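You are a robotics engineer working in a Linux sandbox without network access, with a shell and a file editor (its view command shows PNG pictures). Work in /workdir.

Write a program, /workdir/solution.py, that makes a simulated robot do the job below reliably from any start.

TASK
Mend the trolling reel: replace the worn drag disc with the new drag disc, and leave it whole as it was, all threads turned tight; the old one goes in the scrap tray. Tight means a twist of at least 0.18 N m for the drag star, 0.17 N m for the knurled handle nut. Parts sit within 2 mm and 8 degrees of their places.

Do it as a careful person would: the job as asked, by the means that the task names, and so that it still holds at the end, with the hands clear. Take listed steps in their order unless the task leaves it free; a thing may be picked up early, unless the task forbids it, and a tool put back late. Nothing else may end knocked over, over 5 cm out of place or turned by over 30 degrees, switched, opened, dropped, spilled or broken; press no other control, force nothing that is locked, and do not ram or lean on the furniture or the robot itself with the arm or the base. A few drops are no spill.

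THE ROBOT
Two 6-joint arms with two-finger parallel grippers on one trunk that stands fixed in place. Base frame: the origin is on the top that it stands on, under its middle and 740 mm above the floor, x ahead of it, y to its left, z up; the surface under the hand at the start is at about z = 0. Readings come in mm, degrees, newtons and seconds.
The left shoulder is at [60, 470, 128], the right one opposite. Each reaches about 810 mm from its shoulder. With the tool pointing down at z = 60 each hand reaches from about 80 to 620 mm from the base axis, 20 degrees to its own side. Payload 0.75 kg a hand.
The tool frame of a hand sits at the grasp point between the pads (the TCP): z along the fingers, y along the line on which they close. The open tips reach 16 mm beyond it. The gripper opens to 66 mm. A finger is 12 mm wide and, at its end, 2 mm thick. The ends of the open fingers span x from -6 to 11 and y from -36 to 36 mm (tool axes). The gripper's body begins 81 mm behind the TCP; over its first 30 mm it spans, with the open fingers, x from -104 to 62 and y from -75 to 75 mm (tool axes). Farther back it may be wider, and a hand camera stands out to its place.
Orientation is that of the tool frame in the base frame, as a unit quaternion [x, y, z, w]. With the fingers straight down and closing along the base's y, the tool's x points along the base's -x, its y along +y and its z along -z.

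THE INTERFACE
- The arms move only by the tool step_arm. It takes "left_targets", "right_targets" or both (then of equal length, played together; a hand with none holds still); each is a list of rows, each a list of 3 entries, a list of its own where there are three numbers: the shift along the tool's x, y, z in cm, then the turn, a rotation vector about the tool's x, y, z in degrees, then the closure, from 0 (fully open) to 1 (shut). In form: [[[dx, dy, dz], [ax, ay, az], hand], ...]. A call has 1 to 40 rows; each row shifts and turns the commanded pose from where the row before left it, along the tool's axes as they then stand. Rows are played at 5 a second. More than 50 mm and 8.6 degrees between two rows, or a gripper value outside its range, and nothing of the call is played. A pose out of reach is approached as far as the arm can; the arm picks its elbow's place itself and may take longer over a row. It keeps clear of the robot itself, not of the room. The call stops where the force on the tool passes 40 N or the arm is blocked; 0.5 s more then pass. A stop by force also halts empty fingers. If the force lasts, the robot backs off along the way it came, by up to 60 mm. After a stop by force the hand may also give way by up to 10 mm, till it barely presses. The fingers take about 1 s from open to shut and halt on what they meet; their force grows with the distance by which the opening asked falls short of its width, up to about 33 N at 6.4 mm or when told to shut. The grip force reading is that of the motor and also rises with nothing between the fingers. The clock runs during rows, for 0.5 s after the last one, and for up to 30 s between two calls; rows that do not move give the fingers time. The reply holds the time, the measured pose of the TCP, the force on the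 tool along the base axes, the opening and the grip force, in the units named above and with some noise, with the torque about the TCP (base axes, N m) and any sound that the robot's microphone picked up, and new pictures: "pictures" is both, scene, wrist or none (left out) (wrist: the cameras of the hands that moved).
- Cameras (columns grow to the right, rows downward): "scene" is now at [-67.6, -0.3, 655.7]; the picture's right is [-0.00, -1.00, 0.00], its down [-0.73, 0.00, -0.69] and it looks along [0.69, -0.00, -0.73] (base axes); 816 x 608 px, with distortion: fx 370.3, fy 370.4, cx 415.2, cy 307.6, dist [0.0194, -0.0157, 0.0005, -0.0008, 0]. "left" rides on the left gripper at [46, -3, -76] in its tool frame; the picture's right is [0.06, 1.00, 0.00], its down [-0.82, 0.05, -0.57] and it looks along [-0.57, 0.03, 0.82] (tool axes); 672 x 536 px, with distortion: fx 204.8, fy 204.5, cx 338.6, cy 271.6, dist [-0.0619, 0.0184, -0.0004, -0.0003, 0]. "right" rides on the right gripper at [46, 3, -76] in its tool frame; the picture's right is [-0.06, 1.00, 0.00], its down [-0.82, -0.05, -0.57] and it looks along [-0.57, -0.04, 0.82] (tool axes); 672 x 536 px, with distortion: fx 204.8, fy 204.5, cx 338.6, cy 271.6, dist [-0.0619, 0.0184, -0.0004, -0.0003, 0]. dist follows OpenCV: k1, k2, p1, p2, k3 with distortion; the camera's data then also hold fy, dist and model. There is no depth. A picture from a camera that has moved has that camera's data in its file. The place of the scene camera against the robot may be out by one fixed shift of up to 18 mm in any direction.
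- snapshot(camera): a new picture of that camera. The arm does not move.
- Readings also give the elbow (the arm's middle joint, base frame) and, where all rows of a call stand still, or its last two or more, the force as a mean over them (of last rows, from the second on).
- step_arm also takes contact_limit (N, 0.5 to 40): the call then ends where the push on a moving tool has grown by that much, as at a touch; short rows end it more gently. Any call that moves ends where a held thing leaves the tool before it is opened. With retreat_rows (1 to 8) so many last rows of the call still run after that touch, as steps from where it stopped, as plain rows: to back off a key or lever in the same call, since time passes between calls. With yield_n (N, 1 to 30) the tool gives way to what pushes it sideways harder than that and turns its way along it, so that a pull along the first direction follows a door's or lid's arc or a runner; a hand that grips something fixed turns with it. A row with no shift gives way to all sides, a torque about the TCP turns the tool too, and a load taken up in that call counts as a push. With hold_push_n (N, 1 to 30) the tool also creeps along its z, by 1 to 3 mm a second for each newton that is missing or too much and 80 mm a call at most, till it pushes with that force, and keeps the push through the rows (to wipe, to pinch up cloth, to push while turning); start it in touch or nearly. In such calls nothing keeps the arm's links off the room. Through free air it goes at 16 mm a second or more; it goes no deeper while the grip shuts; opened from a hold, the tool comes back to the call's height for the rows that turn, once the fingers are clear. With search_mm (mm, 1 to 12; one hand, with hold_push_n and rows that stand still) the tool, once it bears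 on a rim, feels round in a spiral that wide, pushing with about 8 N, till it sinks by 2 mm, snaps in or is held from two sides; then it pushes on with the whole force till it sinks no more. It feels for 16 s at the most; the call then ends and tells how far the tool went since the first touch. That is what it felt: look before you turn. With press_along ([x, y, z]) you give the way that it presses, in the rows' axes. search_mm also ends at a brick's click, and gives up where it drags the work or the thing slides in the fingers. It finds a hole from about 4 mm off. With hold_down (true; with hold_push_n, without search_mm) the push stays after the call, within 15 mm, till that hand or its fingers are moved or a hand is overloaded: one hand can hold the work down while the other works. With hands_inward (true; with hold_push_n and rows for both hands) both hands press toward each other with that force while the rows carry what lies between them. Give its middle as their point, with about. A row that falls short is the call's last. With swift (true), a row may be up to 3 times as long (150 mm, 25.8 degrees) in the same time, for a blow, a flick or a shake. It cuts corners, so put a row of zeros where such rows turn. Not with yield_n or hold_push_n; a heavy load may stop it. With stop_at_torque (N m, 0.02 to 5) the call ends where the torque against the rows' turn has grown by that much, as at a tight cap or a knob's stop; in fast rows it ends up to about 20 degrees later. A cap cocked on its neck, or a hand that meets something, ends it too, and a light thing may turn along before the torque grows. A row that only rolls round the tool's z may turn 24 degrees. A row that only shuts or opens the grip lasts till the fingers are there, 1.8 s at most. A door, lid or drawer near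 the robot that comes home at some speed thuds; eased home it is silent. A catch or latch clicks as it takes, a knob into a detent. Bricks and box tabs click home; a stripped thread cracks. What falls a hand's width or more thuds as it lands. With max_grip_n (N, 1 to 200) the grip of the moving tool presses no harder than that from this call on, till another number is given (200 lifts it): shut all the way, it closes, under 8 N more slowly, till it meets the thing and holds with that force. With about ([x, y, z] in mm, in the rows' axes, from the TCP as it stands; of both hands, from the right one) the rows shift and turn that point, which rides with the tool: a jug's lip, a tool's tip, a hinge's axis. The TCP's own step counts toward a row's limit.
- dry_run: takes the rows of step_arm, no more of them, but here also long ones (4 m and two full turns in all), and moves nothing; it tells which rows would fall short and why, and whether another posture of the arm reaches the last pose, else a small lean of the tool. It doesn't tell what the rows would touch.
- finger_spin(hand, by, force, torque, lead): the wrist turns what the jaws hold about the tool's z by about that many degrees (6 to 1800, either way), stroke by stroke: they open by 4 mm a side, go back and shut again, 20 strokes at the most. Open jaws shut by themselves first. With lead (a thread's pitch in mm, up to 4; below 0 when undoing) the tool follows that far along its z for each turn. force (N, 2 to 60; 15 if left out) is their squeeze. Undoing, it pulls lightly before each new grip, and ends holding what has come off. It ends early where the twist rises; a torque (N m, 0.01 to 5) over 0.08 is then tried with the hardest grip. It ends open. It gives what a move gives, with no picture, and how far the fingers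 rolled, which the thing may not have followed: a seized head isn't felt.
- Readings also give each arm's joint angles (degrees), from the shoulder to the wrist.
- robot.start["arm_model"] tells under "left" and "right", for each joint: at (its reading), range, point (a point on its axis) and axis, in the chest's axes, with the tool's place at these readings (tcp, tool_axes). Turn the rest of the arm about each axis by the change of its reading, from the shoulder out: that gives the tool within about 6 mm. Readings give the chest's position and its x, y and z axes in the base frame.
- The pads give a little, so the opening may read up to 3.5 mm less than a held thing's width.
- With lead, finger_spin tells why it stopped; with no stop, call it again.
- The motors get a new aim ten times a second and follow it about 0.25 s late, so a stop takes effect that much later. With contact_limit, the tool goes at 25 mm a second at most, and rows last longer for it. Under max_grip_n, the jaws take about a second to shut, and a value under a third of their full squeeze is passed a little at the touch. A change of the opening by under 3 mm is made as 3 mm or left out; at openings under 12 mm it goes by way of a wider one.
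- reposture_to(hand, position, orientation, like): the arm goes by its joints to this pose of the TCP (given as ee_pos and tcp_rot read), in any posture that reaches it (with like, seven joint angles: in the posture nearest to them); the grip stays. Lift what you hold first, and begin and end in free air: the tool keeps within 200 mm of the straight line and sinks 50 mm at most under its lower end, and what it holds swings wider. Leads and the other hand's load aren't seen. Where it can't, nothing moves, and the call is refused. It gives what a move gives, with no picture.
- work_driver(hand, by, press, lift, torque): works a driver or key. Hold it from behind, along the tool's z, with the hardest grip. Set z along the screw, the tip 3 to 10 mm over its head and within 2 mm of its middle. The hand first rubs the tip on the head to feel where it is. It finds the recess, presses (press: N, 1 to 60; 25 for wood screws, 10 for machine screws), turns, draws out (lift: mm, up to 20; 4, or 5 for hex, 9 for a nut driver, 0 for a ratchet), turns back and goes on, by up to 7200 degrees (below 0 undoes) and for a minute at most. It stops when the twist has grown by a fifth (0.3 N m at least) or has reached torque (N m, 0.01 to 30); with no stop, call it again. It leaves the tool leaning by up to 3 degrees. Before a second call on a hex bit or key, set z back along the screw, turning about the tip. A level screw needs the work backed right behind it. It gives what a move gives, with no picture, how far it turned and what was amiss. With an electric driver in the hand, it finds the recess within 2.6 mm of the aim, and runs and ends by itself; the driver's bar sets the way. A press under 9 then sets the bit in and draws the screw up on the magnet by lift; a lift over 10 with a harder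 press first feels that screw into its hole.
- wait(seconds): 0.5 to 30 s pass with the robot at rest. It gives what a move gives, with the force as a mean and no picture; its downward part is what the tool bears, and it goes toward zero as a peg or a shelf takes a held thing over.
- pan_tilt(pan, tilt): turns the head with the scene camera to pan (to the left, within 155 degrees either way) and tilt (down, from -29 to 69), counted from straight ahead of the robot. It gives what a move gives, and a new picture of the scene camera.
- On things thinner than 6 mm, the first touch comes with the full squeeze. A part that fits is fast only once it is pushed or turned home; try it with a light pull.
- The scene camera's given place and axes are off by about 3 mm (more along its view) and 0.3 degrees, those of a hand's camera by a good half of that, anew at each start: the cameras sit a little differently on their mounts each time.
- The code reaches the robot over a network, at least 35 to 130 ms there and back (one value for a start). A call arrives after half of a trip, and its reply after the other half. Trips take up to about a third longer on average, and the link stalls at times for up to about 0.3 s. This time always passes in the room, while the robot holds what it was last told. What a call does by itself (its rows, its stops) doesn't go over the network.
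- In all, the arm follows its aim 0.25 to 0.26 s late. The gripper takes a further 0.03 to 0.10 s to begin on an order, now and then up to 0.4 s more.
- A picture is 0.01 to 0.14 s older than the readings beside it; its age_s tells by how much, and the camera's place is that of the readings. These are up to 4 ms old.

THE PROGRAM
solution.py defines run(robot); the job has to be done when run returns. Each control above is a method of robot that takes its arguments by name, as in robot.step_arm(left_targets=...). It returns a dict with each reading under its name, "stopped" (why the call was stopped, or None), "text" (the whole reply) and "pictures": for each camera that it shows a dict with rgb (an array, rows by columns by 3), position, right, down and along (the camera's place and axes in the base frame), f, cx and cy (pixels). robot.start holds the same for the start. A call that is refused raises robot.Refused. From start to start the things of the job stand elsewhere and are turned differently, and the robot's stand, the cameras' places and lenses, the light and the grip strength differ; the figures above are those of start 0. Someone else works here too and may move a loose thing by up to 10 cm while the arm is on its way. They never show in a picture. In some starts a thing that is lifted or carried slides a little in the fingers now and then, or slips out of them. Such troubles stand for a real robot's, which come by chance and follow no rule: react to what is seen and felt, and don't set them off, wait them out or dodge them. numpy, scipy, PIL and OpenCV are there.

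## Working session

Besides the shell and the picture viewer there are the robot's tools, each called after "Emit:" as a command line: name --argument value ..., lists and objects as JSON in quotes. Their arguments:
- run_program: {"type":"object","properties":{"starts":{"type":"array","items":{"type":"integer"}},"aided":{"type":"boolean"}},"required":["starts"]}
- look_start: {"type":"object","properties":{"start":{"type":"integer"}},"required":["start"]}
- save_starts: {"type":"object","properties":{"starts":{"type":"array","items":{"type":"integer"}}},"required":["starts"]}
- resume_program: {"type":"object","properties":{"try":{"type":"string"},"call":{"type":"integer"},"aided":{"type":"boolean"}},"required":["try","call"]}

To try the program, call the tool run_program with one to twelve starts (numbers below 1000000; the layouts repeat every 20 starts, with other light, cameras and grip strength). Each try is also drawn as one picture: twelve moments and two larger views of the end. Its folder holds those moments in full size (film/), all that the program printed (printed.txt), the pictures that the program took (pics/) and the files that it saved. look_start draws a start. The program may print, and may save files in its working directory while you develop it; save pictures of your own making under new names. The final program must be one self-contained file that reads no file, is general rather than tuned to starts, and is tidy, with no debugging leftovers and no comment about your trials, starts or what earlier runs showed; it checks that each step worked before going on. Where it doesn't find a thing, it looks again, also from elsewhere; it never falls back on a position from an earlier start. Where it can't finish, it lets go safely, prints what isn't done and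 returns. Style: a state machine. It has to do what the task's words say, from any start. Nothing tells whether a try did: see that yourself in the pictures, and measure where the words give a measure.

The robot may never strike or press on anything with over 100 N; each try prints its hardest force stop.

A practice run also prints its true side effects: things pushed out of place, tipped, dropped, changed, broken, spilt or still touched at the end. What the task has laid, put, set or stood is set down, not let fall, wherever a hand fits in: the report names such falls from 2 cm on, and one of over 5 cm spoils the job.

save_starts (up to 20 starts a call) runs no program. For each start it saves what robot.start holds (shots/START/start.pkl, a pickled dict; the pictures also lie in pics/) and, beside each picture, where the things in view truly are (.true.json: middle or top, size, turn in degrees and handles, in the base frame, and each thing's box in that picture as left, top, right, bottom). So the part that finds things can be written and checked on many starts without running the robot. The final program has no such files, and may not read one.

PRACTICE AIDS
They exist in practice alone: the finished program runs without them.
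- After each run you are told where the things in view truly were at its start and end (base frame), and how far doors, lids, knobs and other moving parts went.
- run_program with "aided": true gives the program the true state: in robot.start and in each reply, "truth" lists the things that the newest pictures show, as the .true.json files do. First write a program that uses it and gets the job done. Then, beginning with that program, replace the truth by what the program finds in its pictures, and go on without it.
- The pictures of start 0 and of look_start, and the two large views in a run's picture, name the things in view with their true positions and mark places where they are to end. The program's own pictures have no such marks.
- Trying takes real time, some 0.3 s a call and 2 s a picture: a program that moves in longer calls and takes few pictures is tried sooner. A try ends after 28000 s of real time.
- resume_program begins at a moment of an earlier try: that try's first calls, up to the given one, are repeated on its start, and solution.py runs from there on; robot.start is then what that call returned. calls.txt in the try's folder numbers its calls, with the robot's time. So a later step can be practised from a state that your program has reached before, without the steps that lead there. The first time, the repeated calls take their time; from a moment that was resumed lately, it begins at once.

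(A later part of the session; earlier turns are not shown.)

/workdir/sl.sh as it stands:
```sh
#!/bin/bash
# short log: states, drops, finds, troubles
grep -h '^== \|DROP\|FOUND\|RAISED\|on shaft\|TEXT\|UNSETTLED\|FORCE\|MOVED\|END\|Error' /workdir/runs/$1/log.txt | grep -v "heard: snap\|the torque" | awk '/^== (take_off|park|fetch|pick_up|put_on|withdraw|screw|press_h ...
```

```bash
cd /workdir && cat src/d_parts.py src/e_bench.py
```

```text
# ---------------------------------------------------------------- the loose parts


def tints(c):
    r, g, b = c[..., 0], c[..., 1], c[..., 2]
    total, span = r + g + b + 1e-3, c.max(-1) - c.min(-1)
    return {"red": (r > 0.46 * total) & (g - b < 0.25 * (r - b)),
            "yellow": (r - b > 0.1 * total) & (g - b > 0.55 * (r - b)),
            "orange": (r - b > 0.14 * total) & (g - b > 0.25 * (r - b)) & (g - b < 0.65 * (r - b)) & (total > 1.2),
            "blue": b - r > 0.1 * total,
            "dull": (total < 1.9) & (span < 0.12 * total + 0.03) & (b - r < 0.05 * total),
            "black": (total < 1.55) & (span < 0.08 * total + 0.03),
            "plain": (span < 0.14 * total + 0.03) & (total > 0.6)}


LEVEL = (10, 10, 1.0, 0.3, 0.3, 8)
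ASKEW = (10, 10, 2.5, 6, 6, 8)
IN_HAND = (5, 5, 2, 3, 3, 8)
ON_SHAFT = (1.0, 1.0, 1.0, 0.3, 0.3, 8)


class Part:
    """A loose part, in its own frame: the origin is the middle of its underside.

    seat: height of that underside on the reel; tips: height of the fingertips above it in a grip;
    grips: for each tilt (about x) in which it can lie, where the pads take it (x, z) and its width there;
    solids and rims: what gives its edges from above (underside and flank: from there); face: points that show its tint;
    period: the turn after which it looks the same (0 if round); odds: what a tilt adds to a likeness in a search.
    """

    def __init__(self, name, tint, seat, tips, grips, solids, rims, face, period=0):
        self.name, self.tint, self.seat, self.tips, self.grips = name, tint, seat, tips, grips
        self.solids, self.rims, self.face, self.period = solids, rims, face, period
        self.underside, self.flank = (solids, [rim * [1, 1, 0, 1, 1, 1] for rim in rims]), []
        self.patches, self.odds = [(tint, face, 0.45)], {}
        self.points = np.vstack([*(solid[::2] for solid in solids), *(rim[::3, :3] for rim in rims + self.underside[1])])
        self.height = self.points[:, 2].max()
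        self.reach = np.linalg.norm(self.points[:, :2], axis=1).max()
        self.turns = self.tight = self.flange = 0.0

    def body(self, p, rot):
        return self.points @ rot.T + p

    def middle(self, p, rot):
        return p + rot[:, 2] * self.height / 2

    def grip(self, rot):
        return self.grips[min(self.grips, key=lambda rest: abs(rest - tilt(rot)))]

    def opening(self, rot):
        return min(FULL_OPENING, self.grip(rot)[2] + 16)

    def grip_point(self, p, rot, turns):
        """Where the TCP has to be for a grip, in that attitude, on the part at this pose."""
        x, z, _ = self.grip(rot)
        middle, axes = p + rot @ [x, 0.0, z], hand_axes(turns)
        lowest = self.body(p, rot)[:, 2].min() + min(self.tips, 1.0) + 5 * abs(axes[2, 0])
        depth = min(z - self.tips if tilt(rot) < 45 else 7.0, (lowest - middle[2]) / axes[2, 2])
        return tips_at(middle + depth * axes[:, 2], turns)

    def grip_yaws(self, rot, preferred):
        """The yaws of the hand that fit the part in this pose."""
        if abs(tilt(rot) - 90) < (45 if self.period else 68):
            first, step = np.degrees(np.arctan2(rot[1, 2], rot[0, 2])), 180
        else:
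            first, step = (heading(rot), self.period) if self.period else (preferred, 15)
        return wrap(first, step) + np.arange(-360, 361, step)

    def chain(self, view, p, rot, gap=2.0):
        """The edges that the view would show of the part at this pose, in the part's frame."""
        camera = rot.T @ (view.p - p), rot.T @ view.rot
        solids, rims = self.underside if camera[0][2] < 0 else (self.solids, self.rims)
        if solids and abs(camera[0][2] - self.height / 2) < (0.8 * abs(camera[0][1]) if self.flank else self.height / 2 + 5):
            rims = [rim * ([1, np.sign(camera[0][1]), 1] * 2) for rim in self.flank]
        return np.vstack([silhouette(view, solid, camera, gap) for solid in solids] + rims), camera

    def fit(self, view, p, rot, spread, reaches=(3, 2, 1.5)):
        """Fits the edges, from a pose near by; gives the pose, and for each point of them whether it was found."""
        pivot, x = self.middle(p, rot), np.zeros(6)

        def pose(x):
            return pivot + x[:3] + turn(x[3:]) @ (p - pivot), turn(x[3:]) @ rot

        for reach in reaches:
            chain, camera = self.chain(view, *pose(x))
            points, pixels, normals = traced_edges(view, chain, camera)
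            shown = view.shows(pixels)
            if shown.sum() < max(12, 0.35 * len(pixels)):
                return p, rot, np.zeros(len(pixels) + 1, bool)
            points, pixels, normals = points[shown], pixels[shown], normals[shown]
            offsets, change = sharpest_edges(view, pixels, normals, reach)
            edges, weight = pixels + normals * offsets[:, None], np.clip(change / 0.04, 0, 1)

            def residual(x):
                at, axes = pose(x)
                return ((view.project(points @ axes.T + at) - edges) * normals).sum(1) * weight

            x, _, errors = robust_fit(residual, spread, reach / 3, x)
        return *pose(x), (abs(errors) < 0.7 * weight) & (change > 0.02)

    def has_tint(self, view, p, rot):
        for tint, points, share in self.patches:
            pixels = view.project(points @ rot.T + p)
            seen = tints(view.sample(pixels[None])[0])[tint][view.shows(pixels)]
            if seen.mean() < share if len(seen) else points is self.face:
                return False
        return True

    def locate(self, view, p, rot, radius, spread=LEVEL):
        """The pose of the part, within the radius of the given one and turned about as that is; or None."""
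        veers = np.arange(-3, 4) * (5 if radius < 25 else 10) if self.period or tilt(rot) > 20 else [0]
        merit, *pose = best_of(self.match(view, p, radius, [(np.zeros(3), about_z(veer) @ rot) for veer in veers], spread))
        return pose if merit > 0.8 else None

    def sight(self, view, spot, radius, rest=0, spread=LEVEL):
        """Likenesses (merit, position, axes) of the part, lying at that tilt and any yaw, at the spot's height."""
        spins = np.arange(4) * self.period / 4 if self.period and rest and rest not in self.grips else [0]
        yaws = range(0, 360 if rest % 180 else self.period or 1, 6 if self.period and len(spins) == 1 else 15)
        rots = [about_z(yaw) @ turn([rest, 0, 0]) @ about_z(spin) for yaw in yaws for spin in spins]
        poses = [(-self.middle(0, rot) * FLAT - self.body(0, rot)[:, 2].min() * UP, rot) for rot in rots]
        return self.match(view, spot, radius, poses, spread)

    def match(self, view, spot, radius, poses, spread):
        found = []
        for score, p, rot in self.candidates(view, spot, radius, poses)[:4]:
            p, rot, edges = self.fit(view, p, rot, spread)
            found += [(score + edges.mean(), p, rot)] * self.has_tint(view, p, rot)
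        return found

    def candidates(self, view, spot, radius, poses):
        """Where, within the radius, the picture's edges run as the part's would in one of the poses; the best first."""
        level, found = spot[2] + poses[0][0][2] + (self.face @ poses[0][1][2]).mean(), []
        steps = np.arange(-np.ceil((radius - 26) / 50), (radius + 24) / 50) * 50.0
        for tile in (spot + [dx, dy, 0] for dx in steps for dy in steps if np.hypot(dx, dy) < radius + 30):
            if (tile - view.p) @ view.rot[:, 2] < 0.4 * length(tile - view.p):
                continue
            gap = max(0.5, 0.8 * length(tile - view.p) / view.matrix[0, 0], self.reach / 60)
            half, span = int((self.reach + self.height) / gap) + 2, int(min(radius, 26) / gap) + 1
            axis = np.arange(-half - span, half + span + 1) * gap
            grid = np.stack([*np.meshgrid(tile[0] + axis, tile[1] + axis), np.full((len(axis),) * 2, level)], -1)
            pixels = view.project(grid)
            free = (view.sample(pixels, view.free) > 0.99).astype(np.float32)
            patch = view.sample(pixels)
            if free.mean() < 0.2 or (tints(patch)[self.tint] * free).sum() * gap ** 2 < 0.4 * self.reach ** 2:
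                continue
            field = edge_field(patch) * free[..., None]
            best = (0.0,)
            for offset, rot in poses:
                chain = self.chain(view, tile + offset, rot)[0]
                ends = [(chain[:, :3] + k * chain[:, 3:]) @ rot.T + tile + offset - view.p for k in (0, 0.05)]
                flat, ahead = (view.p[:2] + e[:, :2] * (level - view.p[2]) / e[:, 2:] - tile[:2] for e in ends)
                twice = 2 * np.arctan2(*(ahead - flat).T[::-1])
                cells = np.clip(np.round(flat / gap).astype(int) + half, 0, 2 * half)
                stamp = np.zeros((2 * half + 1, 2 * half + 1, 3), np.float32)
                np.add.at(stamp, (cells[:, 1], cells[:, 0]), np.c_[-np.cos(twice), -np.sin(twice), np.ones(len(twice))])
                count = cv2.matchTemplate(free, stamp[..., 2].copy(), cv2.TM_CCORR)
                score = cv2.matchTemplate(field, stamp[..., :2].copy(), cv2.TM_CCORR) / np.maximum(count, 0.6 * len(twice) + 1)
                _, value, _, cell = cv2.minMaxLoc(score)
                if value > best[0]:
                    best = value, tile + offset + np.r_[(np.array(cell) - span) * gap, 0], rot
            if best[0] > 0.2:
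                found.append(best)
        return sorted(found, key=lambda entry: -entry[0])


def best_of(likenesses):
    return max(likenesses, key=lambda entry: entry[0], default=(0.0, None, None))


def edge_field(patch):
    """Per pixel, the doubled angle of the colour gradient, as a vector of length up to one."""
    patch = cv2.GaussianBlur(np.sqrt(np.minimum(patch, 1.6) + 0.05), (0, 0), 0.8)
    gx, gy = (cv2.Sobel(patch, cv2.CV_32F, i, 1 - i, scale=1 / 8) for i in (1, 0))
    xx, yy, xy = ((a * b).mean(-1) for a, b in ((gx, gx), (gy, gy), (gx, gy)))
    return np.stack([xx - yy, 2 * xy], -1) / (xx + yy + 0.015 ** 2)[..., None]


def bore(radius, z):
    return [trace(ring(radius, z, n=28), 2.0)] if radius else []


def round_part(name, tint, seat, profiles, hole, tips, grip, face, rests=(0, 90)):
    return Part(name, tint, seat, tips, {rest: (0.0, *grip) for rest in rests},
                [lathe(profile, n=40) for profile in profiles], bore(hole, profiles[-1][-1][1]), ring(*face, n=24))


STAR_ARM = [(9.6, -5.5), (25.6, -3.6), (28.3, 0.0), (25.6, 3.6)]
STAR_RIM = [about_z(60 * k + 30) @ [x, y, 9.0] for k in range(6) for x, y in STAR_ARM]
CRANK_RIMS = [trace([(x0, y, 5.2), (x1, y, 5.2)], 2.0, False) for x0, x1 in ((-40, -15), (15, 40)) for y in (-6.4, 6.4)]
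CRANK_RIMS += [trace([(-x, -y, 7.0), (x, -y, 7.0), (x, y, 7.0), (-x, y, 7.0)], 1.0, margin=1.0) for x, y in ((11, 9.2), (4.2, 3.5))]
CRANK_KNOBS = [lathe([(4.0, 8.0), (6.8, 11.5), (8.4, 24.0), (5.6, 30.0)], (x, 0.0), 20) for x in (-51.5, 51.5)]

NUT = round_part("handle nut", "yellow", 152.0, [[(12.3, 0.0), (12.3, 12.0), (9.5, 16.0)]], 0, 3.5, (7.0, 23.5),
                 (7.0, 16.0), (0, 90, 180))
CRANK = Part("crank", "plain", 145.0, 0.8, {0: (0.0, 3.5, 17.8), 92: (51.5, 24.0, 15.6)},
             CRANK_KNOBS, CRANK_RIMS, block((-35, -25, -8, 8, 25, 35), (-3.0, 3.0), (7.0,)), 180)
STAR = Part("drag star", "plain", 134.0, 0.8, {0: (0.0, 4.5, 55.0)}, [],
            [trace(STAR_RIM, 1.5, margin=0.7), *bore(5.4, 9.0)], ring(15.0, 9.0, n=12)[1::2], 60)
SPACER = round_part("spacer sleeve", "plain", 122.0, [[(9.0, 0.0), (9.0, 12.0)]], 5.5, 1.0, (6.0, 16.8), (7.2, 12.0))
SPRING = round_part("spring stack", "blue", 114.0, [[(12.0, 0.0), (12.0, 8.0)]], 5.5, 0.5, (4.0, 22.8), (8.7, 8.0))
COVER = round_part("gear cover", "red", 88.0, [[(27.0, 0.0), (27.0, 20.0), (25.0, 22.0)]], 9.7, 6.0, (11.0, 52.8),
                   (17.0, 22.0), (0, 90, 180))
PLATE = round_part("pressure plate", "plain", 102.0, [[(18.7, 0.0), (18.7, 4.0)], [(9.0, 4.0), (9.0, 12.0)]], 5.5, 5.0,
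                   (8.5, 16.8), (14.0, 4.0), (0,))
WORN = round_part("worn disc", "dull", 96.0, [[(18.8, 0.0), (18.8, 6.0)]], 5.3, 0.8, (3.0, 36.5), (12.0, 6.0))
NEW = round_part("new disc", "orange", 96.0, [[(18.8, 0.0), (18.8, 6.0)]], 5.3, 0.5, (3.0, 36.5), (12.0, 6.0))

TRAY_RIM = np.vstack([ring(9.0, 22.0, (46 * x, 46 * y), 16)[4 * k:4 * k + 5 if k < 3 else None]
                      for k, (x, y) in enumerate(((1, 1), (-1, 1), (-1, -1), (1, -1)))])
TRAY = Part("scrap tray", "blue", 0.0, 0.0, {}, [np.vstack([TRAY_RIM, TRAY_RIM * [0.92, 0.92, 0]])], [],
            block((-50, 0, 50), (-50, 50), (20.0,)), 90)
STAND = round_part("stand", "plain", 0.0, [[(24.0, 0.0), (24.0, 16.0)]], 0, 0.0, (), (22.0, 3.0))
TRAY_FLOOR = 4.0

NUT.turns, NUT.tight = 6.3, 0.17
STAR.turns, STAR.tight = 3.0, 0.18
PLATE.flange = 4.0
PLATE.grips.update(dict.fromkeys((90, 180), (0.0, 2.0, 36.3)))
NUT.underside = NUT.solids, bore(4.0, 0.0)
COVER.underside = COVER.solids, bore(9.7, 20.0)
PLATE.underside = PLATE.solids[:1], bore(5.5, 0.0)
CRANK.flank = [trace([(x0, 6.4, z), (x0 + 40, 6.4, z)], 2.0, False) for x0 in (-54, 14) for z in (1.6, 5.0)]
CRANK.flank += [trace([(-11.2, 9.2, 0), (11.2, 9.2, 0), (11.2, 9.2, 7), (-11.2, 9.2, 7)], 1.5, margin=1.0)]
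CRANK.patches += [("black", block((-54.5, -48.5, 48.5, 54.5), (-3, 3), (13, 19, 25)), 0.28)]
STAR.odds, CRANK.odds = {0: 0.1}, {0: 0.05, 92: 0.15}
PLATE.odds = WORN.odds = NEW.odds = {90: -0.3, 180: -0.3}
ABOVE_THE_DISC = [PLATE, COVER, SPRING, SPACER, STAR, CRANK, NUT]
WHOLE = [NEW] + ABOVE_THE_DISC


# ---------------------------------------------------------------- room to move

CRUISE, CEILING = 205.0, 300.0
MARGIN, WARY_MARGIN = 14.0, 35.0
HEAD_POST = [(0, 0, 0, 0, 0, 72, 55), (0, 0, 0, 0, 0, 55, 700)]
FINGER_GIRTH = np.array([(-55, -25, 35, 42), (-40, -16, 25, 25), (-20, -10, 19, 10), (0, -6, 13, 5), (TIP, -3, 9, 2.5)])
GRIPPER_BODY = np.vstack([block(np.linspace(30, 66, 4), np.linspace(-25, 25, 4), (-60,)),
                          block(np.linspace(-104, 62, 11), np.linspace(-75, 75, 10), (-81,)),
                          block((-104, -50, 0, 62), (-75, -25, 25, 75), (-120,)), ring(60.0, -170.0, n=12), ring(60.0, -220.0, n=12)])


def hand_shape(width):
    """Points on the outside of the hand, in the tool frame."""
    points = [GRIPPER_BODY]
    for z in np.linspace(-55, TIP, 10):
        back, front, thickness = (np.interp(z, FINGER_GIRTH[:, 0], FINGER_GIRTH[:, k]) for k in (1, 2, 3))
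        sideways = width / 2 + np.array([0, thickness / 2, thickness])
        points.append(block(np.linspace(back, front, 3), np.r_[sideways, -sideways], (z,)))
    return np.vstack(points)


def find_leaflet(view):
    """The pose of the standing leaflet's lower edge, found by that edge and the print behind it; or None."""
    soft = cv2.GaussianBlur(view.image.mean(-1), (0, 0), 0.7)
    printed = (np.hypot(cv2.Sobel(soft, -1, 1, 0), cv2.Sobel(soft, -1, 0, 1)) > 0.35).astype(np.float32)
    flat = np.stack([*np.meshgrid(np.arange(250, 800, 3.0), np.arange(-720, 720, 3.0)), np.zeros((480, 184))], -1)
    best, found = 0.45, None
    for yaw in range(-30, 31, 2):
        grid = flat @ about_z(yaw).T
        pixels = view.project(grid)
        level, busy = view.sample(pixels, soft), cv2.blur(view.sample(pixels, printed), (12, 1))
        rise = np.clip(np.roll(level, -2, 1) - np.roll(level, 1, 1), -0.15, 0.15) / 0.15
        score = cv2.blur(rise + np.roll(busy, -16, 1) - 2 * np.roll(busy, 9, 1), (1, 140))[:, 16:-30]
        _, value, _, (column, row) = cv2.minMaxLoc(score)
        if value > best:
            best, found = value, (grid[row, column + 16], about_z(yaw))
    return found


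def gaps(points, boxes):
    """For each point and each box: how far the point is beside the box, and how far above it."""
    dx, dy = points[:, :1] - boxes[:, 0], points[:, 1:2] - boxes[:, 1]
    c, s = np.cos(np.radians(boxes[:, 2])), np.sin(np.radians(boxes[:, 2]))
    along, across = abs(c * dx + s * dy) - boxes[:, 3], abs(c * dy - s * dx) - boxes[:, 4]
    beside = np.hypot(np.maximum(along, 0), np.maximum(across, 0)) + np.minimum(np.maximum(along, across), 0)
    return beside - boxes[:, 5], points[:, 2:] - boxes[:, 6]


class Bench:
    """What is known of where things are: the reel, the parts on its shaft, and the things that lie about."""

    def __init__(self, reel, feet):
        self.reel, self.feet = reel, feet
        self.fitted = [WORN] + ABOVE_THE_DISC
        self.lying = {}
        self.leaflet = None
        self.crank_yaw = reel.yaw - 90

    def seat(self, part):
        return self.reel.axis(part.seat), about_z(self.crank_yaw if part is CRANK else self.reel.yaw)

    def lay(self, part, p, rot):
        self.lying[part] = p, rot
        if part is NEW and p[2] == STAND.height:
            self.lying[STAND] = p * FLAT, np.eye(3)

    def in_tray(self, part):
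        if part not in self.lying:
            return False
        p, rot = self.lying[TRAY]
        return abs((part.middle(*self.lying[part]) - p) @ rot).max() < 36 and part.middle(*self.lying[part])[2] < 25

    def supports(self, but=()):
        """What a part could lie on, as upright boxes: x, y, yaw, half length, half width, corner radius, height."""
        boxes = [(36.5, 0, 85, 70.5, 0, 10), (36.5, 0, 12, 92, 0, 10), (*CAGE, 0, 0, 54, 88), (0, 0, 0, 0, 22, WORN.seat)]
        rows = [(*self.reel.place([x, y, 0])[:2], self.reel.yaw, *size) for x, y, *size in boxes]
        for part, (p, rot) in [*((part, self.seat(part)) for part in self.fitted), *self.lying.items()]:
            if part is TRAY:
                rows += [(*p[:2], heading(rot), 46, 46, 9, TRAY_FLOOR)]
            elif part not in but:
                size = (51, 0, 10 + 6 * abs(rot[2, 1])) if part is CRANK else (0, 0, part.reach)
                top = part.body(p, rot)[:, 2].max()
                if part is CRANK and tilt(rot) < 5 and part in self.lying:
                    rows += [(*(p + rot[:, 0] * x)[:2], 0, 0, 0, 10, top) for x in (-51.5, 51.5)]
                    top = p[2] + 7
                rows += [(*part.middle(p, rot)[:2], heading(rot), *size, top)]
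        return np.array(rows)

    def obstacles(self, but=()):
        rows = [(*self.reel.place([88, 0, 0])[:2], self.reel.yaw, 20, 64, 0, 66), (*self.reel.foot[:2], 0, 0, 0, 12, SHAFT_TOP)]
        if TRAY in self.lying:
            p, rot = self.lying[TRAY]
            rows += [(*(p + rot @ about_z(k)[:, 1] * 51)[:2], heading(rot) + k, 50, 0, 4, 22) for k in range(0, 360, 90)]
        if self.leaflet:
            p, rot = self.leaflet
            rows += [(*(p + rot[:, 0] * (92 + 0.45 * z))[:2], heading(rot), 100, 220, 0, z + 30) for z in range(0, 250, 30)]
        rows += [(*foot[:2], 0, 0, 0, *size) for foot in self.feet for size in ((105, 40), (72, 190))]
        return np.vstack([self.supports(but), rows, HEAD_POST])

    def clearance(self, points, but=(), floor=0.0):
        boxes = self.obstacles(but)
        return float(np.maximum(*gaps(points, boxes[boxes[:, 6] > floor])).min())

    def room(self, shape, p, turns, but=(), floor=0.0):
        """How far the shape stays from all that rises above the floor, and the gripper's body from the bench."""
        points = shape @ hand_axes(turns).T + p
        return min(self.clearance(points, but, floor + 2.5), points[:len(GRIPPER_BODY), 2].min() - 3)

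    def least_height(self, shape, p, turns, margin, floor):
        """How high the TCP has to be over p for the shape to clear everything by the margin, and the bench by `floor`."""
        points = shape @ hand_axes(turns).T + p * FLAT
        beside, above = gaps(points, self.obstacles())
        margins = np.r_[np.full(beside.shape[1] - 1, margin), MARGIN]
        return float(max(np.where(beside < margins, margins - above, 0.0).max(), floor - points[:, 2].min()))

    def levels(self, spot, radius, part):
        """The heights on which the part could lie within the radius of the spot."""
        beside, above = gaps(spot[None] * FLAT, self.supports())
        heights = np.r_[0.0, STAND.height * (part is NEW), -above[beside < radius]]
        return [z for z in np.unique(heights) if not ((heights < z) & (heights > z - 3.5)).any()]

    def settled(self, part, p, rot):
        """The pose of rest that is nearest to the given one."""
        rest = min(part.grips, key=lambda rest: abs(rest - tilt(rot)))
        middle, rested = part.middle(p, rot), about_z(heading(rot)) @ turn([rest, 0, 0])
        levels = self.levels(middle, part.reach, part)
        level = min(levels, key=lambda z: abs(z - part.body(p, rot)[:, 2].min()))
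        return (middle - part.middle(0, rested)) * FLAT + (level - part.body(0, rested)[:, 2].min()) * UP, rested

    def bears(self, part, p, rot):
        """Whether the part could lie at this pose: on something, and not inside anything."""
        body, middle = part.body(p, rot), part.middle(p, rot)
        beside, above = gaps(np.vstack([body, middle]), self.supports())
        resting = body[:, 2].min() < 7 + STAND.height * (part is NEW) or ((beside < 2) & (above < 7)).any()
        return resting and self.clearance(middle[None]) > -3
```

```bash
cd /workdir && cat src/f_hands.py src/z_debug.py src/x15.py
```

```text
# ---------------------------------------------------------------- moving, looking and gripping


class Worker:
    """What the states are made of; one arm works at a time."""

    def __init__(self, robot):
        self.robot = robot
        self.arms = [Arm(robot, "left"), Arm(robot, "right")]
        self.main = self.helper = self.arm = self.bench = None
        self.margin = MARGIN

    def other(self, arm):
        return self.arms[arm is self.arms[0]]

    def shape(self):
        arm = self.arm
        points = hand_shape(arm.width)
        return np.vstack([points, arm.load.body(*arm.hold)]) if arm.load else points

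    def way(self, goal, turns):
        """Joint angles that take the hand to the goal, just clear of what lies between; or None."""
        arm, shape = self.arm, self.shape()
        start, goal = np.r_[arm.position(), arm.attitude()], np.r_[goal, attitude(turns)]
        floor = self.margin + (21.0 if arm.load else 56.0)
        middle = arm.within_reach([250.0, (start[1] + goal[1]) / 2, CRUISE], stretch=0.9)
        for corners in ([start, goal], [start, np.r_[middle, attitude((start[3] + goal[3]) / 2)], goal]):
            track = [start]
            for a, b in zip(corners, corners[1:]):
                n = 3 * int(np.ceil(max(length((b - a)[:2]) / 30, length((b - a)[3:]) / 8.3, 1)))
                track += list(np.linspace(a, b, n + 1)[1:])
            heights = np.array([self.bench.least_height(shape, pose[:3], pose[3:], self.margin, floor) for pose in track])
            heights = np.array([heights[max(0, i - 3):i + 4].max() for i in range(0, len(track), 3)])
            heights[[0, -1]] = np.maximum(heights[[0, -1]], [start[2], goal[2]])
            track = np.array(track[::3])
            along = np.r_[0, np.cumsum(np.linalg.norm(np.diff(track[:, :2], axis=0), axis=1))]
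            track[:, 2] = (heights - 1.3 * abs(along - along[:, None])).max(1)
            path = arm.line([np.r_[arm.within_reach(pose[:3], pose[3:]), pose[3:]] for pose in track] + [goal])
            if path:
                return path
        return None

    def travel(self, goal, turns, path=None):
        arm = self.arm
        path = path or self.way(arm.within_reach(goal, turns, FULL_REACH - 0.002), turns)
        if path is None:
            raise Trouble("the %s hand finds no free way" % arm.side)
        arm.aim = attitude(turns)
        if not arm.follow(path):
            self.margin = WARY_MARGIN
            raise Trouble("the %s hand was stopped on its way" % arm.side)

    def hover(self, goal, yaw):
        """Go to the goal, or as near above it as there is room; beside the head's post, the hand faces ahead."""
        goal, shape = self.arm.within_reach(goal, yaw), self.shape()
        yaw = yaw if self.bench.least_height(shape, goal, yaw, MARGIN, 0) < CEILING else 0.0
        goal[2] = max(goal[2], self.bench.least_height(shape, goal, yaw, MARGIN, 0))
        self.travel(goal, yaw)

    def visit(self, goal, yaw):
        """Go to a place to look from, if it has room and can be reached."""
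        goal = self.arm.within_reach(goal, stretch=0.97)
        path = self.bench.room(self.shape(), goal, yaw) > MARGIN - 1 and self.way(goal, yaw)
        if path:
            self.travel(goal, yaw, path)
        return bool(path)

    def peer(self, spot, height, veer=0.0):
        """A picture of the spot from above, with the camera on its far side from the reel where there is room; or None."""
        arm, bearing = self.arm, self.arm.bearing(spot)
        toward = self.bench.reel.place(np.r_[CAGE, 0]) - spot * FLAT
        yaw = np.degrees(np.arctan2(toward[1], toward[0])) if 50 < length(toward) < 170 else bearing
        beyond = spot - arm.within_reach(spot * FLAT + height * UP, stretch=0.97)
        if length(beyond * FLAT) > 18:
            yaw, veer = np.degrees(np.arctan2(beyond[1], beyond[0])), veer / 3
        options = []
        for swing in range(-135, 181, 45):
            turned = bearing + np.clip(wrap(yaw + veer + swing - bearing), -150, 150)
            goal = (spot - beyond) * FLAT - 15 * about_z(turned)[:, 0]
            goal[2] = max(height, self.bench.least_height(hand_shape(FULL_OPENING), goal, turned, self.margin, 0))
            options += [(goal[2] + abs(swing) / 2, goal, turned)] * int(goal[2] < CEILING)
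        try:
            if not any(self.visit(*option[1:]) for option in sorted(options, key=lambda option: option[0])):
                return None
        except (Trouble, self.robot.Refused):
            return None
        if arm.closure > 0:
            arm.set_opening(FULL_OPENING)
        return self.look()

    def look(self, rough=False):
        """A picture from the hand; where it shows the reel well, the arm's calibration learns from it."""
        arm = self.arm
        view = arm.picture()
        if arm.width > FULL_OPENING - 1 and len(arm.calibration.shifts) < 7:
            arm.calibration.add_fingers(view, FULL_OPENING)
        free = view.free.copy()
        if arm.load:
            view.hide(arm.load.body(*arm.held()))
        seen = self.bench.reel.fit(view, arm.position(), rough)
        if seen:
            arm.calibration.add_view(arm.q, *seen)
        view.p, view.rot = arm.calibration.camera(arm.q)
        view.free = free
        return view

    def overlook(self, pan, tilt):
        return View(self.robot.pan_tilt(pan=pan, tilt=tilt)["pictures"]["scene"])

    def rest(self):
        goal = np.array([300.0, 450.0 * np.sign(self.arm.chain.points[0, 1]), 280.0])
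        p = self.arm.position()
        if abs(p[1] - goal[1]) > 40 or p[2] < 240:
            self.travel(goal, 0.0)

    def use(self, arm):
        """Let this arm work; the other one makes room, and an arm that has not seen the reel yet calibrates on it."""
        if self.arm is not arm:
            self.rest()
        self.arm = arm
        if not arm.calibrated:
            self.calibrate()

    def calibrate(self):
        arm, reel = self.arm, self.bench.reel
        outward = (arm.chain.points[0] - reel.foot) * FLAT
        outward /= length(outward)
        across, facing = np.cross(UP, outward), arm.bearing(reel.foot)
        if arm is self.main:
            stops = [(0, 0, 245, 50), (0, 0, 220, -35), (100, -30, 220, 0), (80, 70, 235, 40), (-10, 70, 220, 60),
                     (0, 0, 215, 120), (150, 40, 180, 10)]
        else:
            stops = [(130, 0, 230, 0), (160, 60, 200, -20), (160, -70, 200, 25), (220, 0, 130, 0), (150, 0, 150, 0)]
        arm.set_opening(FULL_OPENING)
        for out, aside, height, veer in stops:
            if self.visit(reel.axis(height) + out * outward + aside * across, facing + veer):
                self.look(rough=len(arm.calibration.views) < 3)
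        if len(arm.calibration.views) < 3:
            raise Trouble("the %s hand's camera does not make out the reel" % arm.side)
        if arm is self.main:
            top = tips_at(reel.axis(NUT.seat + NUT.height), facing)
            arm.set_opening(12)
            self.travel(top * FLAT + CRUISE * UP, facing)
            arm.move(top + 8 * UP, speed=50)
            if not self.feel_height(top):
                raise Trouble("the handle nut is not felt where it was seen")
            arm.move(top * FLAT + CRUISE * UP, free=False)
        arm.calibrated = True

    # ------------------------------------------------------------ choosing how to stand

    def cheapest(self, arm, options, shape, target, bound, part=None, floor=0.0):
        """Of the options (cost, attitude), the best that the arm reaches with room to spare, if it is under the bound.

        As a last resort, a hand that goes for a part may nudge the small parts around that one.
        """
        best, small = (bound, None), [other for other in self.bench.lying if part and other in WHOLE]
        for cost, turns in sorted(options, key=lambda option: option[0]):
            if cost >= best[0]:
                break
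            goal = target(turns)
            low, high = arm.yaw_range(goal)
            stretch = arm.stretch(goal + 15 * UP, turns) if low < turns[0] < high else 1.0
            if stretch < FULL_REACH - 0.002:
                room = self.bench.room(shape, goal, turns, [part], floor)
                cost += 8 * max(0.0, 14 - room) + 400 * (room <= 3) + 4000 * max(0.0, stretch - 0.972)
                if cost < best[0] and (room > 3 or self.bench.room(shape, goal, turns, [part, *small], floor) > 3):
                    best = (cost, turns) if arm.reaches(goal, turns) else best
        return best

    def stance(self, arm, part, p, rot, preferred=0.0, bound=np.inf):
        """Cost and attitude of the arm's best grip on a lying part; the hand leans for room, for reach or to right it."""
        options = []
        for yaw in part.grip_yaws(rot, preferred):
            for pitch in (0, 15, -15, 27, -27, 38, -38):
                turns = np.array([yaw, 0.0, pitch])
                skew = tilt(DOWN @ hand_axes(turns).T @ rot)
                options.append((abs(yaw - preferred) / 4 + (80 + 2 * abs(pitch)) * (pitch != 0) + 10 * max(0, skew - 62), turns))
        return self.cheapest(arm, options, hand_shape(part.opening(rot)), lambda turns: part.grip_point(p, rot, turns),
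                             bound, part, part.body(p, rot)[:, 2].min())

    def release_stance(self, spot, bound, floor=0.0):
        """Cost and attitude for setting the held part down on the spot, as near to upright as the hand can lean."""
        arm = self.arm
        hold, yaw = DOWN @ arm.hold[1], arm.yaw()
        righting = np.cross(hold[:, 2] + [0, 0.3 * (tilt(hold) > 160), 0], UP)[:2]
        most = 72 if arm.load in (PLATE, STAR) and tilt(hold) > 100 else 44
        righting *= min(round(tilt(hold)), most) / max(length(righting), 1e-9)
        options = []
        for lean in [(0, 0), (0, 15), (0, -15)] + [righting * share for share in (1, 0.87, 0.7) if righting.any()]:
            rest = tilt(turn([*lean, 0]) @ hold) - max(0.0, tilt(hold) - most)
            options += [(abs(veer) / 4 + 6 * rest, np.r_[yaw + veer, lean]) for veer in range(-300, 301, 20)]
        return self.cheapest(arm, options, hand_shape(min(FULL_OPENING, arm.grip + 16)),
                             lambda turns: self.release_point(spot, turns), bound, None, floor)

    def release_point(self, spot, turns):
        """Where the TCP lets the part go: so that it stands on the spot, unless a steep hand has to stay higher."""
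        goal = self.hand_for(spot, turns)
        lowest = (GRIPPER_BODY @ hand_axes(turns)[2]).min() + goal[2]
        return goal + (10 - lowest) * UP if lowest < 0 else goal

    def best_place(self, spots, receiver):
        """Of the spots (cost, place), the best for the held part, and the hand's attitude there."""
        arm, part = self.arm, self.arm.load
        wanted = 28.0 if tilt(DOWN @ arm.hold[1]) < 45 else 60.0
        best = np.inf, None, None
        for cost, spot in sorted(spots, key=lambda entry: entry[0]):
            if cost >= best[0]:
                break
            gap = self.bench.clearance(spot[None]) - part.grips[0][2] / 2
            if gap < 7 or cost + 5 * (wanted - gap) >= best[0]:
                continue
            extra, turns = self.release_stance(spot, best[0] - cost)
            if turns is not None:
                rot = about_z(heading(hand_axes(turns) @ arm.hold[1]))
                gap = self.bench.clearance(part.body(spot, rot) * FLAT)
                cost += extra + 5 * max(0.0, wanted - gap) if gap > 7 else np.inf
                if cost < best[0]:
                    cost += self.stance(receiver, part, spot, rot, bound=best[0] - cost + 1)[0]
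                best = (cost, spot, turns) if cost < best[0] else best
        return best[1:]

    # ------------------------------------------------------------ touching and holding

    def bear_down(self, goal):
        """Lower the hand towards the goal until it does not follow any more; gives how far above the goal it then is."""
        arm = self.arm
        step = np.clip(2.5 * (arm.radius(goal) / 380) ** 1.5, 1.2, 2.5)
        for _ in range(6):
            if arm.position()[2] > goal[2] + 4:
                arm.move(goal + 2 * UP, speed=25, free=False, contact_limit=16)
            for aim in arm.position()[2] - step * np.arange(1, 6):
                before = arm.position()[2]
                arm.move(np.r_[goal[:2], aim], speed=20, free=False, still=2)
                if before - arm.position()[2] < 0.28 * step and arm.force[2] > 4:
                    return arm.position()[2] - goal[2]
            if aim < goal[2] - 8:
                break
        return arm.position()[2] - goal[2]

    def feel_height(self, goal):
        """Touch down with the fingertips, which puts the TCP at the goal's height; tells whether it was there."""
        felt = abs(self.bear_down(goal)) < 6
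        if felt:
            self.arm.calibration.add_touch(self.arm.q, goal[2])
        return felt

    def reach_down(self, goal):
        arm = self.arm
        for height, speed in ((6, 80), (0, 30)):
            if not arm.move(goal + height * UP, speed=speed):
                raise Trouble("something is in the fingers' way")
            arm.settle(goal + height * UP)
            if height:
                self.look()

    def close_on(self, part, p, rot, tolerance=2.5):
        """Shut the fingers on the part and check that they hold it."""
        arm = self.arm
        arm.set_opening(0)
        if arm.width < 3 or abs(arm.width - part.grip(rot)[2]) > tolerance:
            arm.set_opening(part.opening(rot))
            return False
        hand_p, hand_rot = arm.pose()
        x, z, _ = part.grip(rot)
        offset, axes = hand_rot.T @ (p - hand_p), hand_rot.T @ rot
        offset[1] = -(axes @ [x, 0.0, z])[1]
        arm.load, arm.grip, arm.hold = part, arm.width, (offset, squared(axes))
        return True

    def let_go(self):
        self.arm.load = None
        self.arm.set_opening(self.arm.grip + 16)

    def inspect_load(self, view):
        """Measure how the part sits in the fingers."""
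        arm = self.arm
        found = arm.load.locate(view, *arm.held(), 12, IN_HAND)
        if not found and abs(arm.grip - arm.load.grips[0][2]) > 2.5:
            found = arm.load.locate(view, *arm.held(), 26, IN_HAND)
        if found:
            hand_p, hand_rot = arm.pose()
            arm.hold = hand_rot.T @ (found[0] - hand_p), squared(hand_rot.T @ found[1])

    def holds_square(self):
        """Whether the part sits in the fingers as it should for going on the shaft."""
        arm, part = self.arm, self.arm.load
        off = arm.hold[0] - [PAD, 0.0, TIP + part.tips]
        return (tilt(DOWN @ arm.hold[1]) < 1 and abs(arm.grip - part.grips[0][2]) < 2.5
                and length(off[:2]) < (3.0 if part.turns else 6.0) and abs(off[2]) < 6)

    def hand_for(self, p, turns=None):
        """Where the TCP has to be for the held part to stand on p."""
        arm = self.arm
        axes = hand_axes(arm.aim if turns is None else turns)
        tips = block((-2, 8), (-arm.grip / 2 - 2, arm.grip / 2 + 2), (TIP - 1,))
        lowest = (np.vstack([arm.load.body(*arm.hold), tips]) @ axes[2]).min()
        return p - np.r_[(axes @ arm.load.middle(*arm.hold))[:2], lowest]

    def comes_away(self):
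        """Pull lightly on the held part; if it stays, the hand is put back."""
        arm = self.arm
        p = arm.position()
        arm.move(p + 6 * UP, free=False, still=2)
        if arm.position()[2] - p[2] > 2.2:
            return True
        arm.move(p, free=False)
        return False


def squared(hold):
    """The axes of a part in the fingers, with a tilt that is too small to be measured left out."""
    return DOWN @ about_z(heading(DOWN @ hold)) if tilt(DOWN @ hold) < 7 else hold




# ================= debug hooks
import pickle, time, traceback, os
np.set_printoptions(precision=1, suppress=True, linewidth=220)
LOG = open('log.txt', 'w'); SHOTS = []; TRUTH = {}; CFG = dict(resume=None, state=None, stop=None)
NAMES = {'handle nut': 'knurled handle nut', 'crank': 'crank handle', 'spring stack': 'drag spring stack', 'worn disc': 'worn drag disc', 'new disc': 'new drag disc', 'stand': 'white stand'}
PARTS = {p.name: p for p in list(globals().values()) if isinstance(p, Part)}
def log(*a): print(*a, file=LOG, flush=True)
class Proxy:
    def __init__(s, robot): s.r = robot; s.n = 0; s.start = robot.start; s.Refused = robot.Refused; s.t = 0
    def __getattr__(s, k):
        f = getattr(s.r, k)
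        def g(*a, **kw):
            s.n += 1
            r = f(*a, **kw); s.t = r.get('time', s.t)
            odd = [l for l in r['text'].split('\n') if not l.startswith(('right_', 'left_', 'chest', 'head', 'time', 'left joints', 'right joints')) and k != 'snapshot' and 'changed by as much' not in l and not l.startswith('stops so far')]
            if odd: log('    TEXT', s.n, odd)
            if 'pictures' in r and r['pictures']:
                for t in r.get('truth') or []:
                    if 'centre' in t:
                        o = TRUTH.get(t['name']); TRUTH[t['name']] = t
                        if o and np.abs(np.subtract(o['centre'], t['centre'])).max() > 3 and not (JOB.part and NAMES.get(JOB.part.name, JOB.part.name) == t['name']): log('    MOVED', t['name'], o['centre'], t['centre'])
            return r
        return g
def truth(part):
    t = TRUTH.get(NAMES.get(part.name, part.name))
    return '' if t is None else 'true [%g %g %g] yaw %g tilt %g' % (*(np.array(t['centre'][:2]) + SHIFT), t['foot_top_z'][0], t['yaw'], t['tilt'])
SHIFT = np.zeros(2)
def st(a):
    p, R = a.pose()
    return 'p %s lean %s yaw %.1f w %.1f f %s tw %.2f%s' % (p, a.attitude()[1:], a.yaw(), a.width, a.force, a.twist, ' STOP' if a.reply['stopped'] else '')
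def hook(cls, name, after):
    f = getattr(cls, name)
    def g(self, *a, **k):
        r = f(self, *a, **k); after(self, r, *a, **k); return r
    setattr(cls, name, g)
def shot(job, v, *a, **k):
    a = job.arm
    SHOTS.append(dict(tag='%d %s %s' % (job.robot.n, STATE, job.part.name.split()[0] if job.part else ''), rgb=v.rgb, position=v.p, right=v.rot[:, 0], down=v.rot[:, 1], along=v.rot[:, 2], f=v.matrix[0, 0], fy=v.matrix[1, 1], cx=v.matrix[0, 2], cy=v.matrix[1, 2], dist=v.dist, hand=a.pose(), width=a.width, q=a.q, mount=a.calibration.mounted(), truth=dict(TRUTH), side=a.side, bench=flat(job.bench, set()), reel=(job.bench.reel.foot, job.bench.reel.yaw), load=a.load and a.load.name, hold=a.hold, part=job.part and job.part.name))
hook(Worker, 'look', shot)
def fitlog(reel, r, view, p, rough=False):
    if r is not None:
        dR = r[1] @ view.rot.T; e = r[0] + dR @ (p - view.p) - p
        log('    reel #%d at' % len(SHOTS), p - reel.foot, 'innov', e, angles(dR), 'sd %.1f' % np.sqrt(np.trace(r[2][:3, :3])))
hook(Reel, 'fit', fitlog)
SCORES = []
hook(Part, 'candidates', lambda s, r, *a, **k: SCORES.__setitem__(slice(None), ['%.2f' % c[0] for c in r[:4]] + ['|']))
hook(Part, 'fit', lambda s, r, *a, **k: SCORES.append('%.2f' % r[2].mean()))
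hook(Part, 'locate', lambda s, r, view, middle, rot, radius, *a, **k: log('    locate #%d' % (len(SHOTS) - 1), s.name, 'r', radius, *(('at', r[0], 'off', r[0] - middle, 'rot', angles(r[1])) if r else ('NONE',)), *SCORES, truth(s)))
def pose_text(m, p, rot): return 'none' if p is None else '%.2f %s tilt %.0f yaw %.0f' % (m, p, tilt(rot), heading(rot))
hook(Job, 'likenesses', lambda s, r, view, spot, radius, spread=LEVEL, tilts=None: log('    likeliest #%d' % (len(SHOTS) - 1), spot, radius, 'leaning' if tilts else 'askew' * (spread is ASKEW), pose_text(*best_of(r)), truth(s.part)))
hook(Job, 'search_shaft', lambda s, r: log('    on shaft #%d' % (len(SHOTS) - 1), r and r[0], *SCORES, truth(s.part)))
hook(Job, 'search_bench', lambda s, r: log('  FOUND', r and pose_text(0, *r), truth(s.part)))
hook(Job, 'find_tray', lambda s, r, v: log('    tray', r, s.bench.lying[TRAY][0], truth(TRAY)))
hook(Worker, 'best_place', lambda s, r, *a: log('  place', *r))
hook(Worker, 'inspect_load', lambda s, r, *a: log('    hold', s.arm.hold[0], angles(DOWN @ s.arm.hold[1])))
hook(Worker, 'close_on', lambda s, r, part, p, rot, *a: log('  close', r, WIDTH, 'err', s.arm.pose()[0] - part.grip_point(p, rot, s.arm.aim), st(s.arm)))
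hook(Worker, 'bear_down', lambda s, r, p, *a, **k: log('  bear above %.1f' % r, 'err', s.arm.pose()[0] - p, st(s.arm)))
hook(Arm, 'set_opening', lambda s, r, w, **k: w == 0 and WIDTH.__setitem__(0, s.width)); WIDTH = [0]
hook(Worker, 'comes_away', lambda s, r: log('  pull', r, st(s.arm)))
hook(Arm, 'roll', lambda s, r, deg, *a, **k: s.load and log('  roll %.0f' % deg, st(s), 'idle %.2f' % np.mean(s.idle_twists or [0])))
hook(Arm, 'settle', lambda s, r, p, *a, **k: length(s.position() - p) > 2 and log('    UNSETTLED', s.position() - p, st(s)))
hook(Arm, 'step', lambda s, r, *a, **k: length(s.force) > 28 and STATE != 'press_home' and log('    FORCE', s.robot.n, st(s)))
def flat(o, seen):
    if isinstance(o, Proxy): return ('__robot',)
    if isinstance(o, Part): return ('__part', o.name)
    if type(o).__module__ == Arm.__module__ and not isinstance(o, type):
        if id(o) in seen: return ('__ref', id(o))
        seen.add(id(o)); return ('__obj', type(o).__name__, id(o), {k: flat(v, seen) for k, v in o.__dict__.items() if k != 'reply'})
    if isinstance(o, dict): return ('__dict', type(o).__name__, [(flat(k, seen), flat(v, seen)) for k, v in o.items()])
    if isinstance(o, (list, tuple)): return ('__seq', type(o).__name__, [flat(v, seen) for v in o])
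    return o
def unflat(o, robot, made):
    if not isinstance(o, tuple): return o
    u = lambda v: unflat(v, robot, made)
    if o[0] == '__robot': return robot
    if o[0] == '__part': return PARTS[o[1]]
    if o[0] == '__ref': return made[o[1]]
    if o[0] == '__obj':
        x = made[o[2]] = globals()[o[1]].__new__(globals()[o[1]]); x.__dict__.update({k: u(v) for k, v in o[3].items()}); return x
    if o[0] == '__dict':
        import collections
        return (collections.Counter if o[1] == 'Counter' else dict)({u(k): u(v) for k, v in o[2]})
    return dict(list=list, tuple=tuple)[o[1]](u(v) for v in o[2])
STATE = ''; JOB = None
class Halt(BaseException): pass
def state_hook(name):
    f = getattr(Job, name)
    def g(self):
        global STATE
        STATE = name
        if name not in ('decide', 'route'):
            log('== %s %s [%s] call %d t %.0f' % (name, self.part.name if self.part else '', self.arm.side if self.arm else '', self.robot.n, self.robot.t))
            os.makedirs('ck', exist_ok=True); pickle.dump((name, flat(self, set())), open('ck/%d.pkl' % self.robot.n, 'wb'))
            if self.bench and 'knurled handle nut' in START: SHIFT[:] = self.bench.reel.foot[:2] - START['knurled handle nut']['centre'][:2]
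            if CFG['stop'] and CFG['stop'](self, name): raise Halt
        try:
            if CFG.get('before'): CFG['before'](self, name)
            return f(self)
        except (Trouble, self.robot.Refused) as e:
            log('  RAISED', repr(e), st(self.arm) if self.arm else ''); raise
    setattr(Job, name, g)
def run(robot):
    global JOB, START
    for n in list(vars(Job)):
        if n in 'survey decide take_off route park hand_over scrap fetch pick_up put_on screw withdraw press_home finish search give_up recover inspect'.split(): state_hook(n)
    robot = Proxy(robot)
    START = {t['name']: t for t in robot.start.get('truth') or [] if 'centre' in t}; TRUTH.update(START)
    try:
        if CFG['resume']:
            path, n = CFG['resume']; state, o = pickle.load(open('/workdir/runs/%s/ck/%d.pkl' % (path, n), 'rb')); robot.n = n
            START = {t['name']: t for t in pickle.load(open('/workdir/shots/%d/start.pkl' % (int(path.split('start')[1]) % 20), 'rb')).get('truth') or [] if 'centre' in t}
            JOB = unflat(o, robot, {})
            for a in JOB.arms: a.read(robot.start)
            JOB.run(CFG['state'] or state)
        else:
            JOB = Job(robot); JOB.run()
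    except Halt: pass
    except Exception: log(traceback.format_exc()); print(traceback.format_exc()[-90:])
    finally:
        log('END call', robot.n, 't', robot.t); pickle.dump(SHOTS, open('shots.pkl', 'wb'))
Job.last_axes = np.eye(3)
Job.fallen = set()
# throw-away: let parts fall on their way without telling the program
RNG = np.random.default_rng(int(time.time() * 1000) % 2 ** 31)
DROP = dict(chance=0.25, budget=None, load=None, done={}, only=None)
_follow = Arm.follow
def follow(self, path, *a, **k):
    if self.load is not DROP['load']:
        DROP['load'] = self.load
        ok = self.load and DROP['done'].get(self.load, 0) < 1 and (DROP['only'] is None or self.load.name in DROP['only'])
        DROP['budget'] = RNG.integers(1, 22) if ok and RNG.random() < DROP['chance'] else None
    if self.load and DROP['budget'] is not None and len(path) > 2 and STATE not in ('screw',):
        if DROP['budget'] <= len(path):
            _follow(self, path[:DROP['budget']], still=0); part = self.load
            log('  DROP', part.name, 'at', self.held()[0] - JOB.bench.reel.foot); DROP['done'][part] = 1; DROP['budget'] = None
            self.robot.step_arm(**{self.side + '_targets': [[[0, 0, 0], [0, 0, 0], max(0, 1 - (self.grip + 8) / 66)]] * 3})
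            self.play([], still=5)
            return False
        DROP['budget'] -= len(path)
    return _follow(self, path, *a, **k)
Arm.follow = follow
```

```bash
cd /workdir && ./sl.sh 052_start340 190 | tail -40; grep -n '^== ' runs/052_start340/log.txt | tail -45
```

```text
    on shaft #87 None 0.65 | 0.91 true [387.4 382 -2] yaw 24 tilt 9
  FOUND 0.00 [391.3 382.8   0. ] tilt 0 yaw 56 true [387.4 382 -2] yaw 24 tilt 9
  .. fetch:drag
  RAISED Trouble('no hand gets at the drag star') p [381.5 397.2  82. ] lean [ 0.1 -0.2] yaw -54.5 w 65.8 f [ 0.8 -0.7  3.3] tw -0.08
  .. recover:drag
== search drag star [left] call 553 t 798
    on shaft #90 None | true [387.4 382 -2] yaw 24 tilt 9
  FOUND 0.00 [390.6 383.4   0. ] tilt 0 yaw 55 true [387.4 382 -2] yaw 24 tilt 9
  .. fetch:drag
  RAISED Trouble('the left hand does not get at the drag star') p [389.2 381.2  83.5] lean [0.2 0.1] yaw -125.1 w 65.8 f [ 1.5 -0.6  4.3] tw -0.17
  .. recover:drag
== search drag star [left] call 562 t 818
    on shaft #94 None 0.54 | 0.63 true [387.4 382 -2] yaw 24 tilt 9
  FOUND 0.00 [392.5 385.7   9. ] tilt 180 yaw 54 true [387.4 382 -2] yaw 24 tilt 9
  .. fetch:drag pick_up:drag park:drag
== search drag star [left] call 630 t 995
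    on shaft #120 None 0.27 | 0.26 true [280.4 515 41] yaw -32 tilt 100
  FOUND 0.00 [275.1 495.2   0. ] tilt 0 yaw 14 true [272.4 492 0] yaw -76 tilt 180
  .. fetch:drag pick_up:drag put_on:drag screw:drag
  RAISED Trouble('the drag star does not take its thread') p [286.7 210.3 156.7] lean [-0.2  0.1] yaw -208.4 w 55.9 f [-5.8  7.6 -4. ] tw 0.08
  .. recover:drag put_on:drag
  RAISED Trouble('the drag star does not go down the shaft') p [286.3 213.9 167.5] lean [-0.1 -0.3] yaw 111.2 w 55.9 f [1.2 2.3 7.5] tw 0.06
  .. recover:drag park:drag
== search drag star [left] call 701 t 1096
    on shaft #130 None 0.62 | 0.77 true [404.4 427 54] yaw -39 tilt 175
  FOUND 0.00 [414.8 432.8   0. ] tilt 0 yaw 50 true [404.4 427 54] yaw -39 tilt 175
  .. fetch:drag pick_up:drag put_on:drag screw:drag
  RAISED Trouble('the drag star does not take its thread') p [286.  211.5 156. ] lean [-0.2 -0. ] yaw -208.1 w 55.9 f [-4.6  4.4 -4.4] tw 0.09
  .. recover:drag put_on:drag screw:drag
  RAISED Trouble('the drag star does not take its thread') p [285.9 211.2 151.6] lean [ 0.  -0.3] yaw -207.9 w 55.9 f [-4.   4.5 -4.8] tw 0.13
  .. recover:drag put_on:drag screw:drag
  RAISED Trouble('the drag star does not take its thread') p [285.7 210.7 159.2] lean [-0.1  0.7] yaw -207.5 w 55.9 f [ 2.4 -1.2 -4.8] tw 0.08
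  .. recover:drag park:drag
== search drag star [left] call 806 t 1262
    on shaft #141 None 0.78 | 0.77 true [406.4 419 59] yaw 43 tilt 179
  FOUND 0.00 [410.3 421.    9. ] tilt 180 yaw 11 true [406.4 419 59] yaw 43 tilt 179
  .. fetch:drag pick_up:drag park:drag
== search drag star [left] call 836 t 1307
== give_up drag star [left] call 836 t 1307
END call 837 t 1313.3
249:== withdraw spring stack [left] call 509 t 737
251:== fetch spacer sleeve [left] call 512 t 740
254:== pick_up spacer sleeve [left] call 517 t 747
259:== put_on spacer sleeve [left] call 529 t 760
264:== withdraw spacer sleeve [left] call 543 t 779
266:== fetch drag star [left] call 546 t 782
268:== recover drag star [left] call 546 t 782
269:== search drag star [left] call 546 t 782
279:== fetch drag star [left] call 553 t 798
281:== recover drag star [left] call 553 t 798
282:== search drag star [left] call 553 t 798
292:== fetch drag star [left] call 559 t 814
296:== recover drag star [left] call 562 t 818
297:== search drag star [left] call 562 t 818
340:== fetch drag star [left] call 606 t 964
343:== pick_up drag star [left] call 611 t 971
348:== park drag star [left] call 623 t 984
352:== search drag star [left] call 630 t 995
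358:== fetch drag star [left] call 636 t 1008
361:== pick_up drag star [left] call 641 t 1014
366:== put_on drag star [left] call 653 t 1027
370:== screw drag star [left] call 671 t 1050
374:== recover drag star [left] call 673 t 1054
376:== put_on drag star [left] call 676 t 1058
381:== recover drag star [left] call 687 t 1077
383:== park drag star [left] call 690 t 1081
389:== search drag star [left] call 701 t 1096
395:== fetch drag star [left] call 707 t 1109
398:== pick_up drag star [left] call 712 t 1117
403:== put_on drag star [left] call 724 t 1130
407:== screw drag star [left] call 742 t 1154
411:== recover drag star [left] call 744 t 1162
413:== put_on drag star [left] call 747 t 1166
417:== screw drag star [left] call 766 t 1195
421:== recover drag star [left] call 768 t 1202
423:== put_on drag star [left] call 771 t 1206
427:== screw drag star [left] call 784 t 1228
431:== recover drag star [left] call 786 t 1236
433:== park drag star [left] call 789 t 1240
439:== search drag star [left] call 806 t 1262
445:== fetch drag star [left] call 812 t 1276
450:== pick_up drag star [left] call 817 t 1283
455:== park drag star [left] call 829 t 1295
459:== search drag star [left] call 836 t 1307
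460:== give_up drag star [left] call 836 t 1307
```

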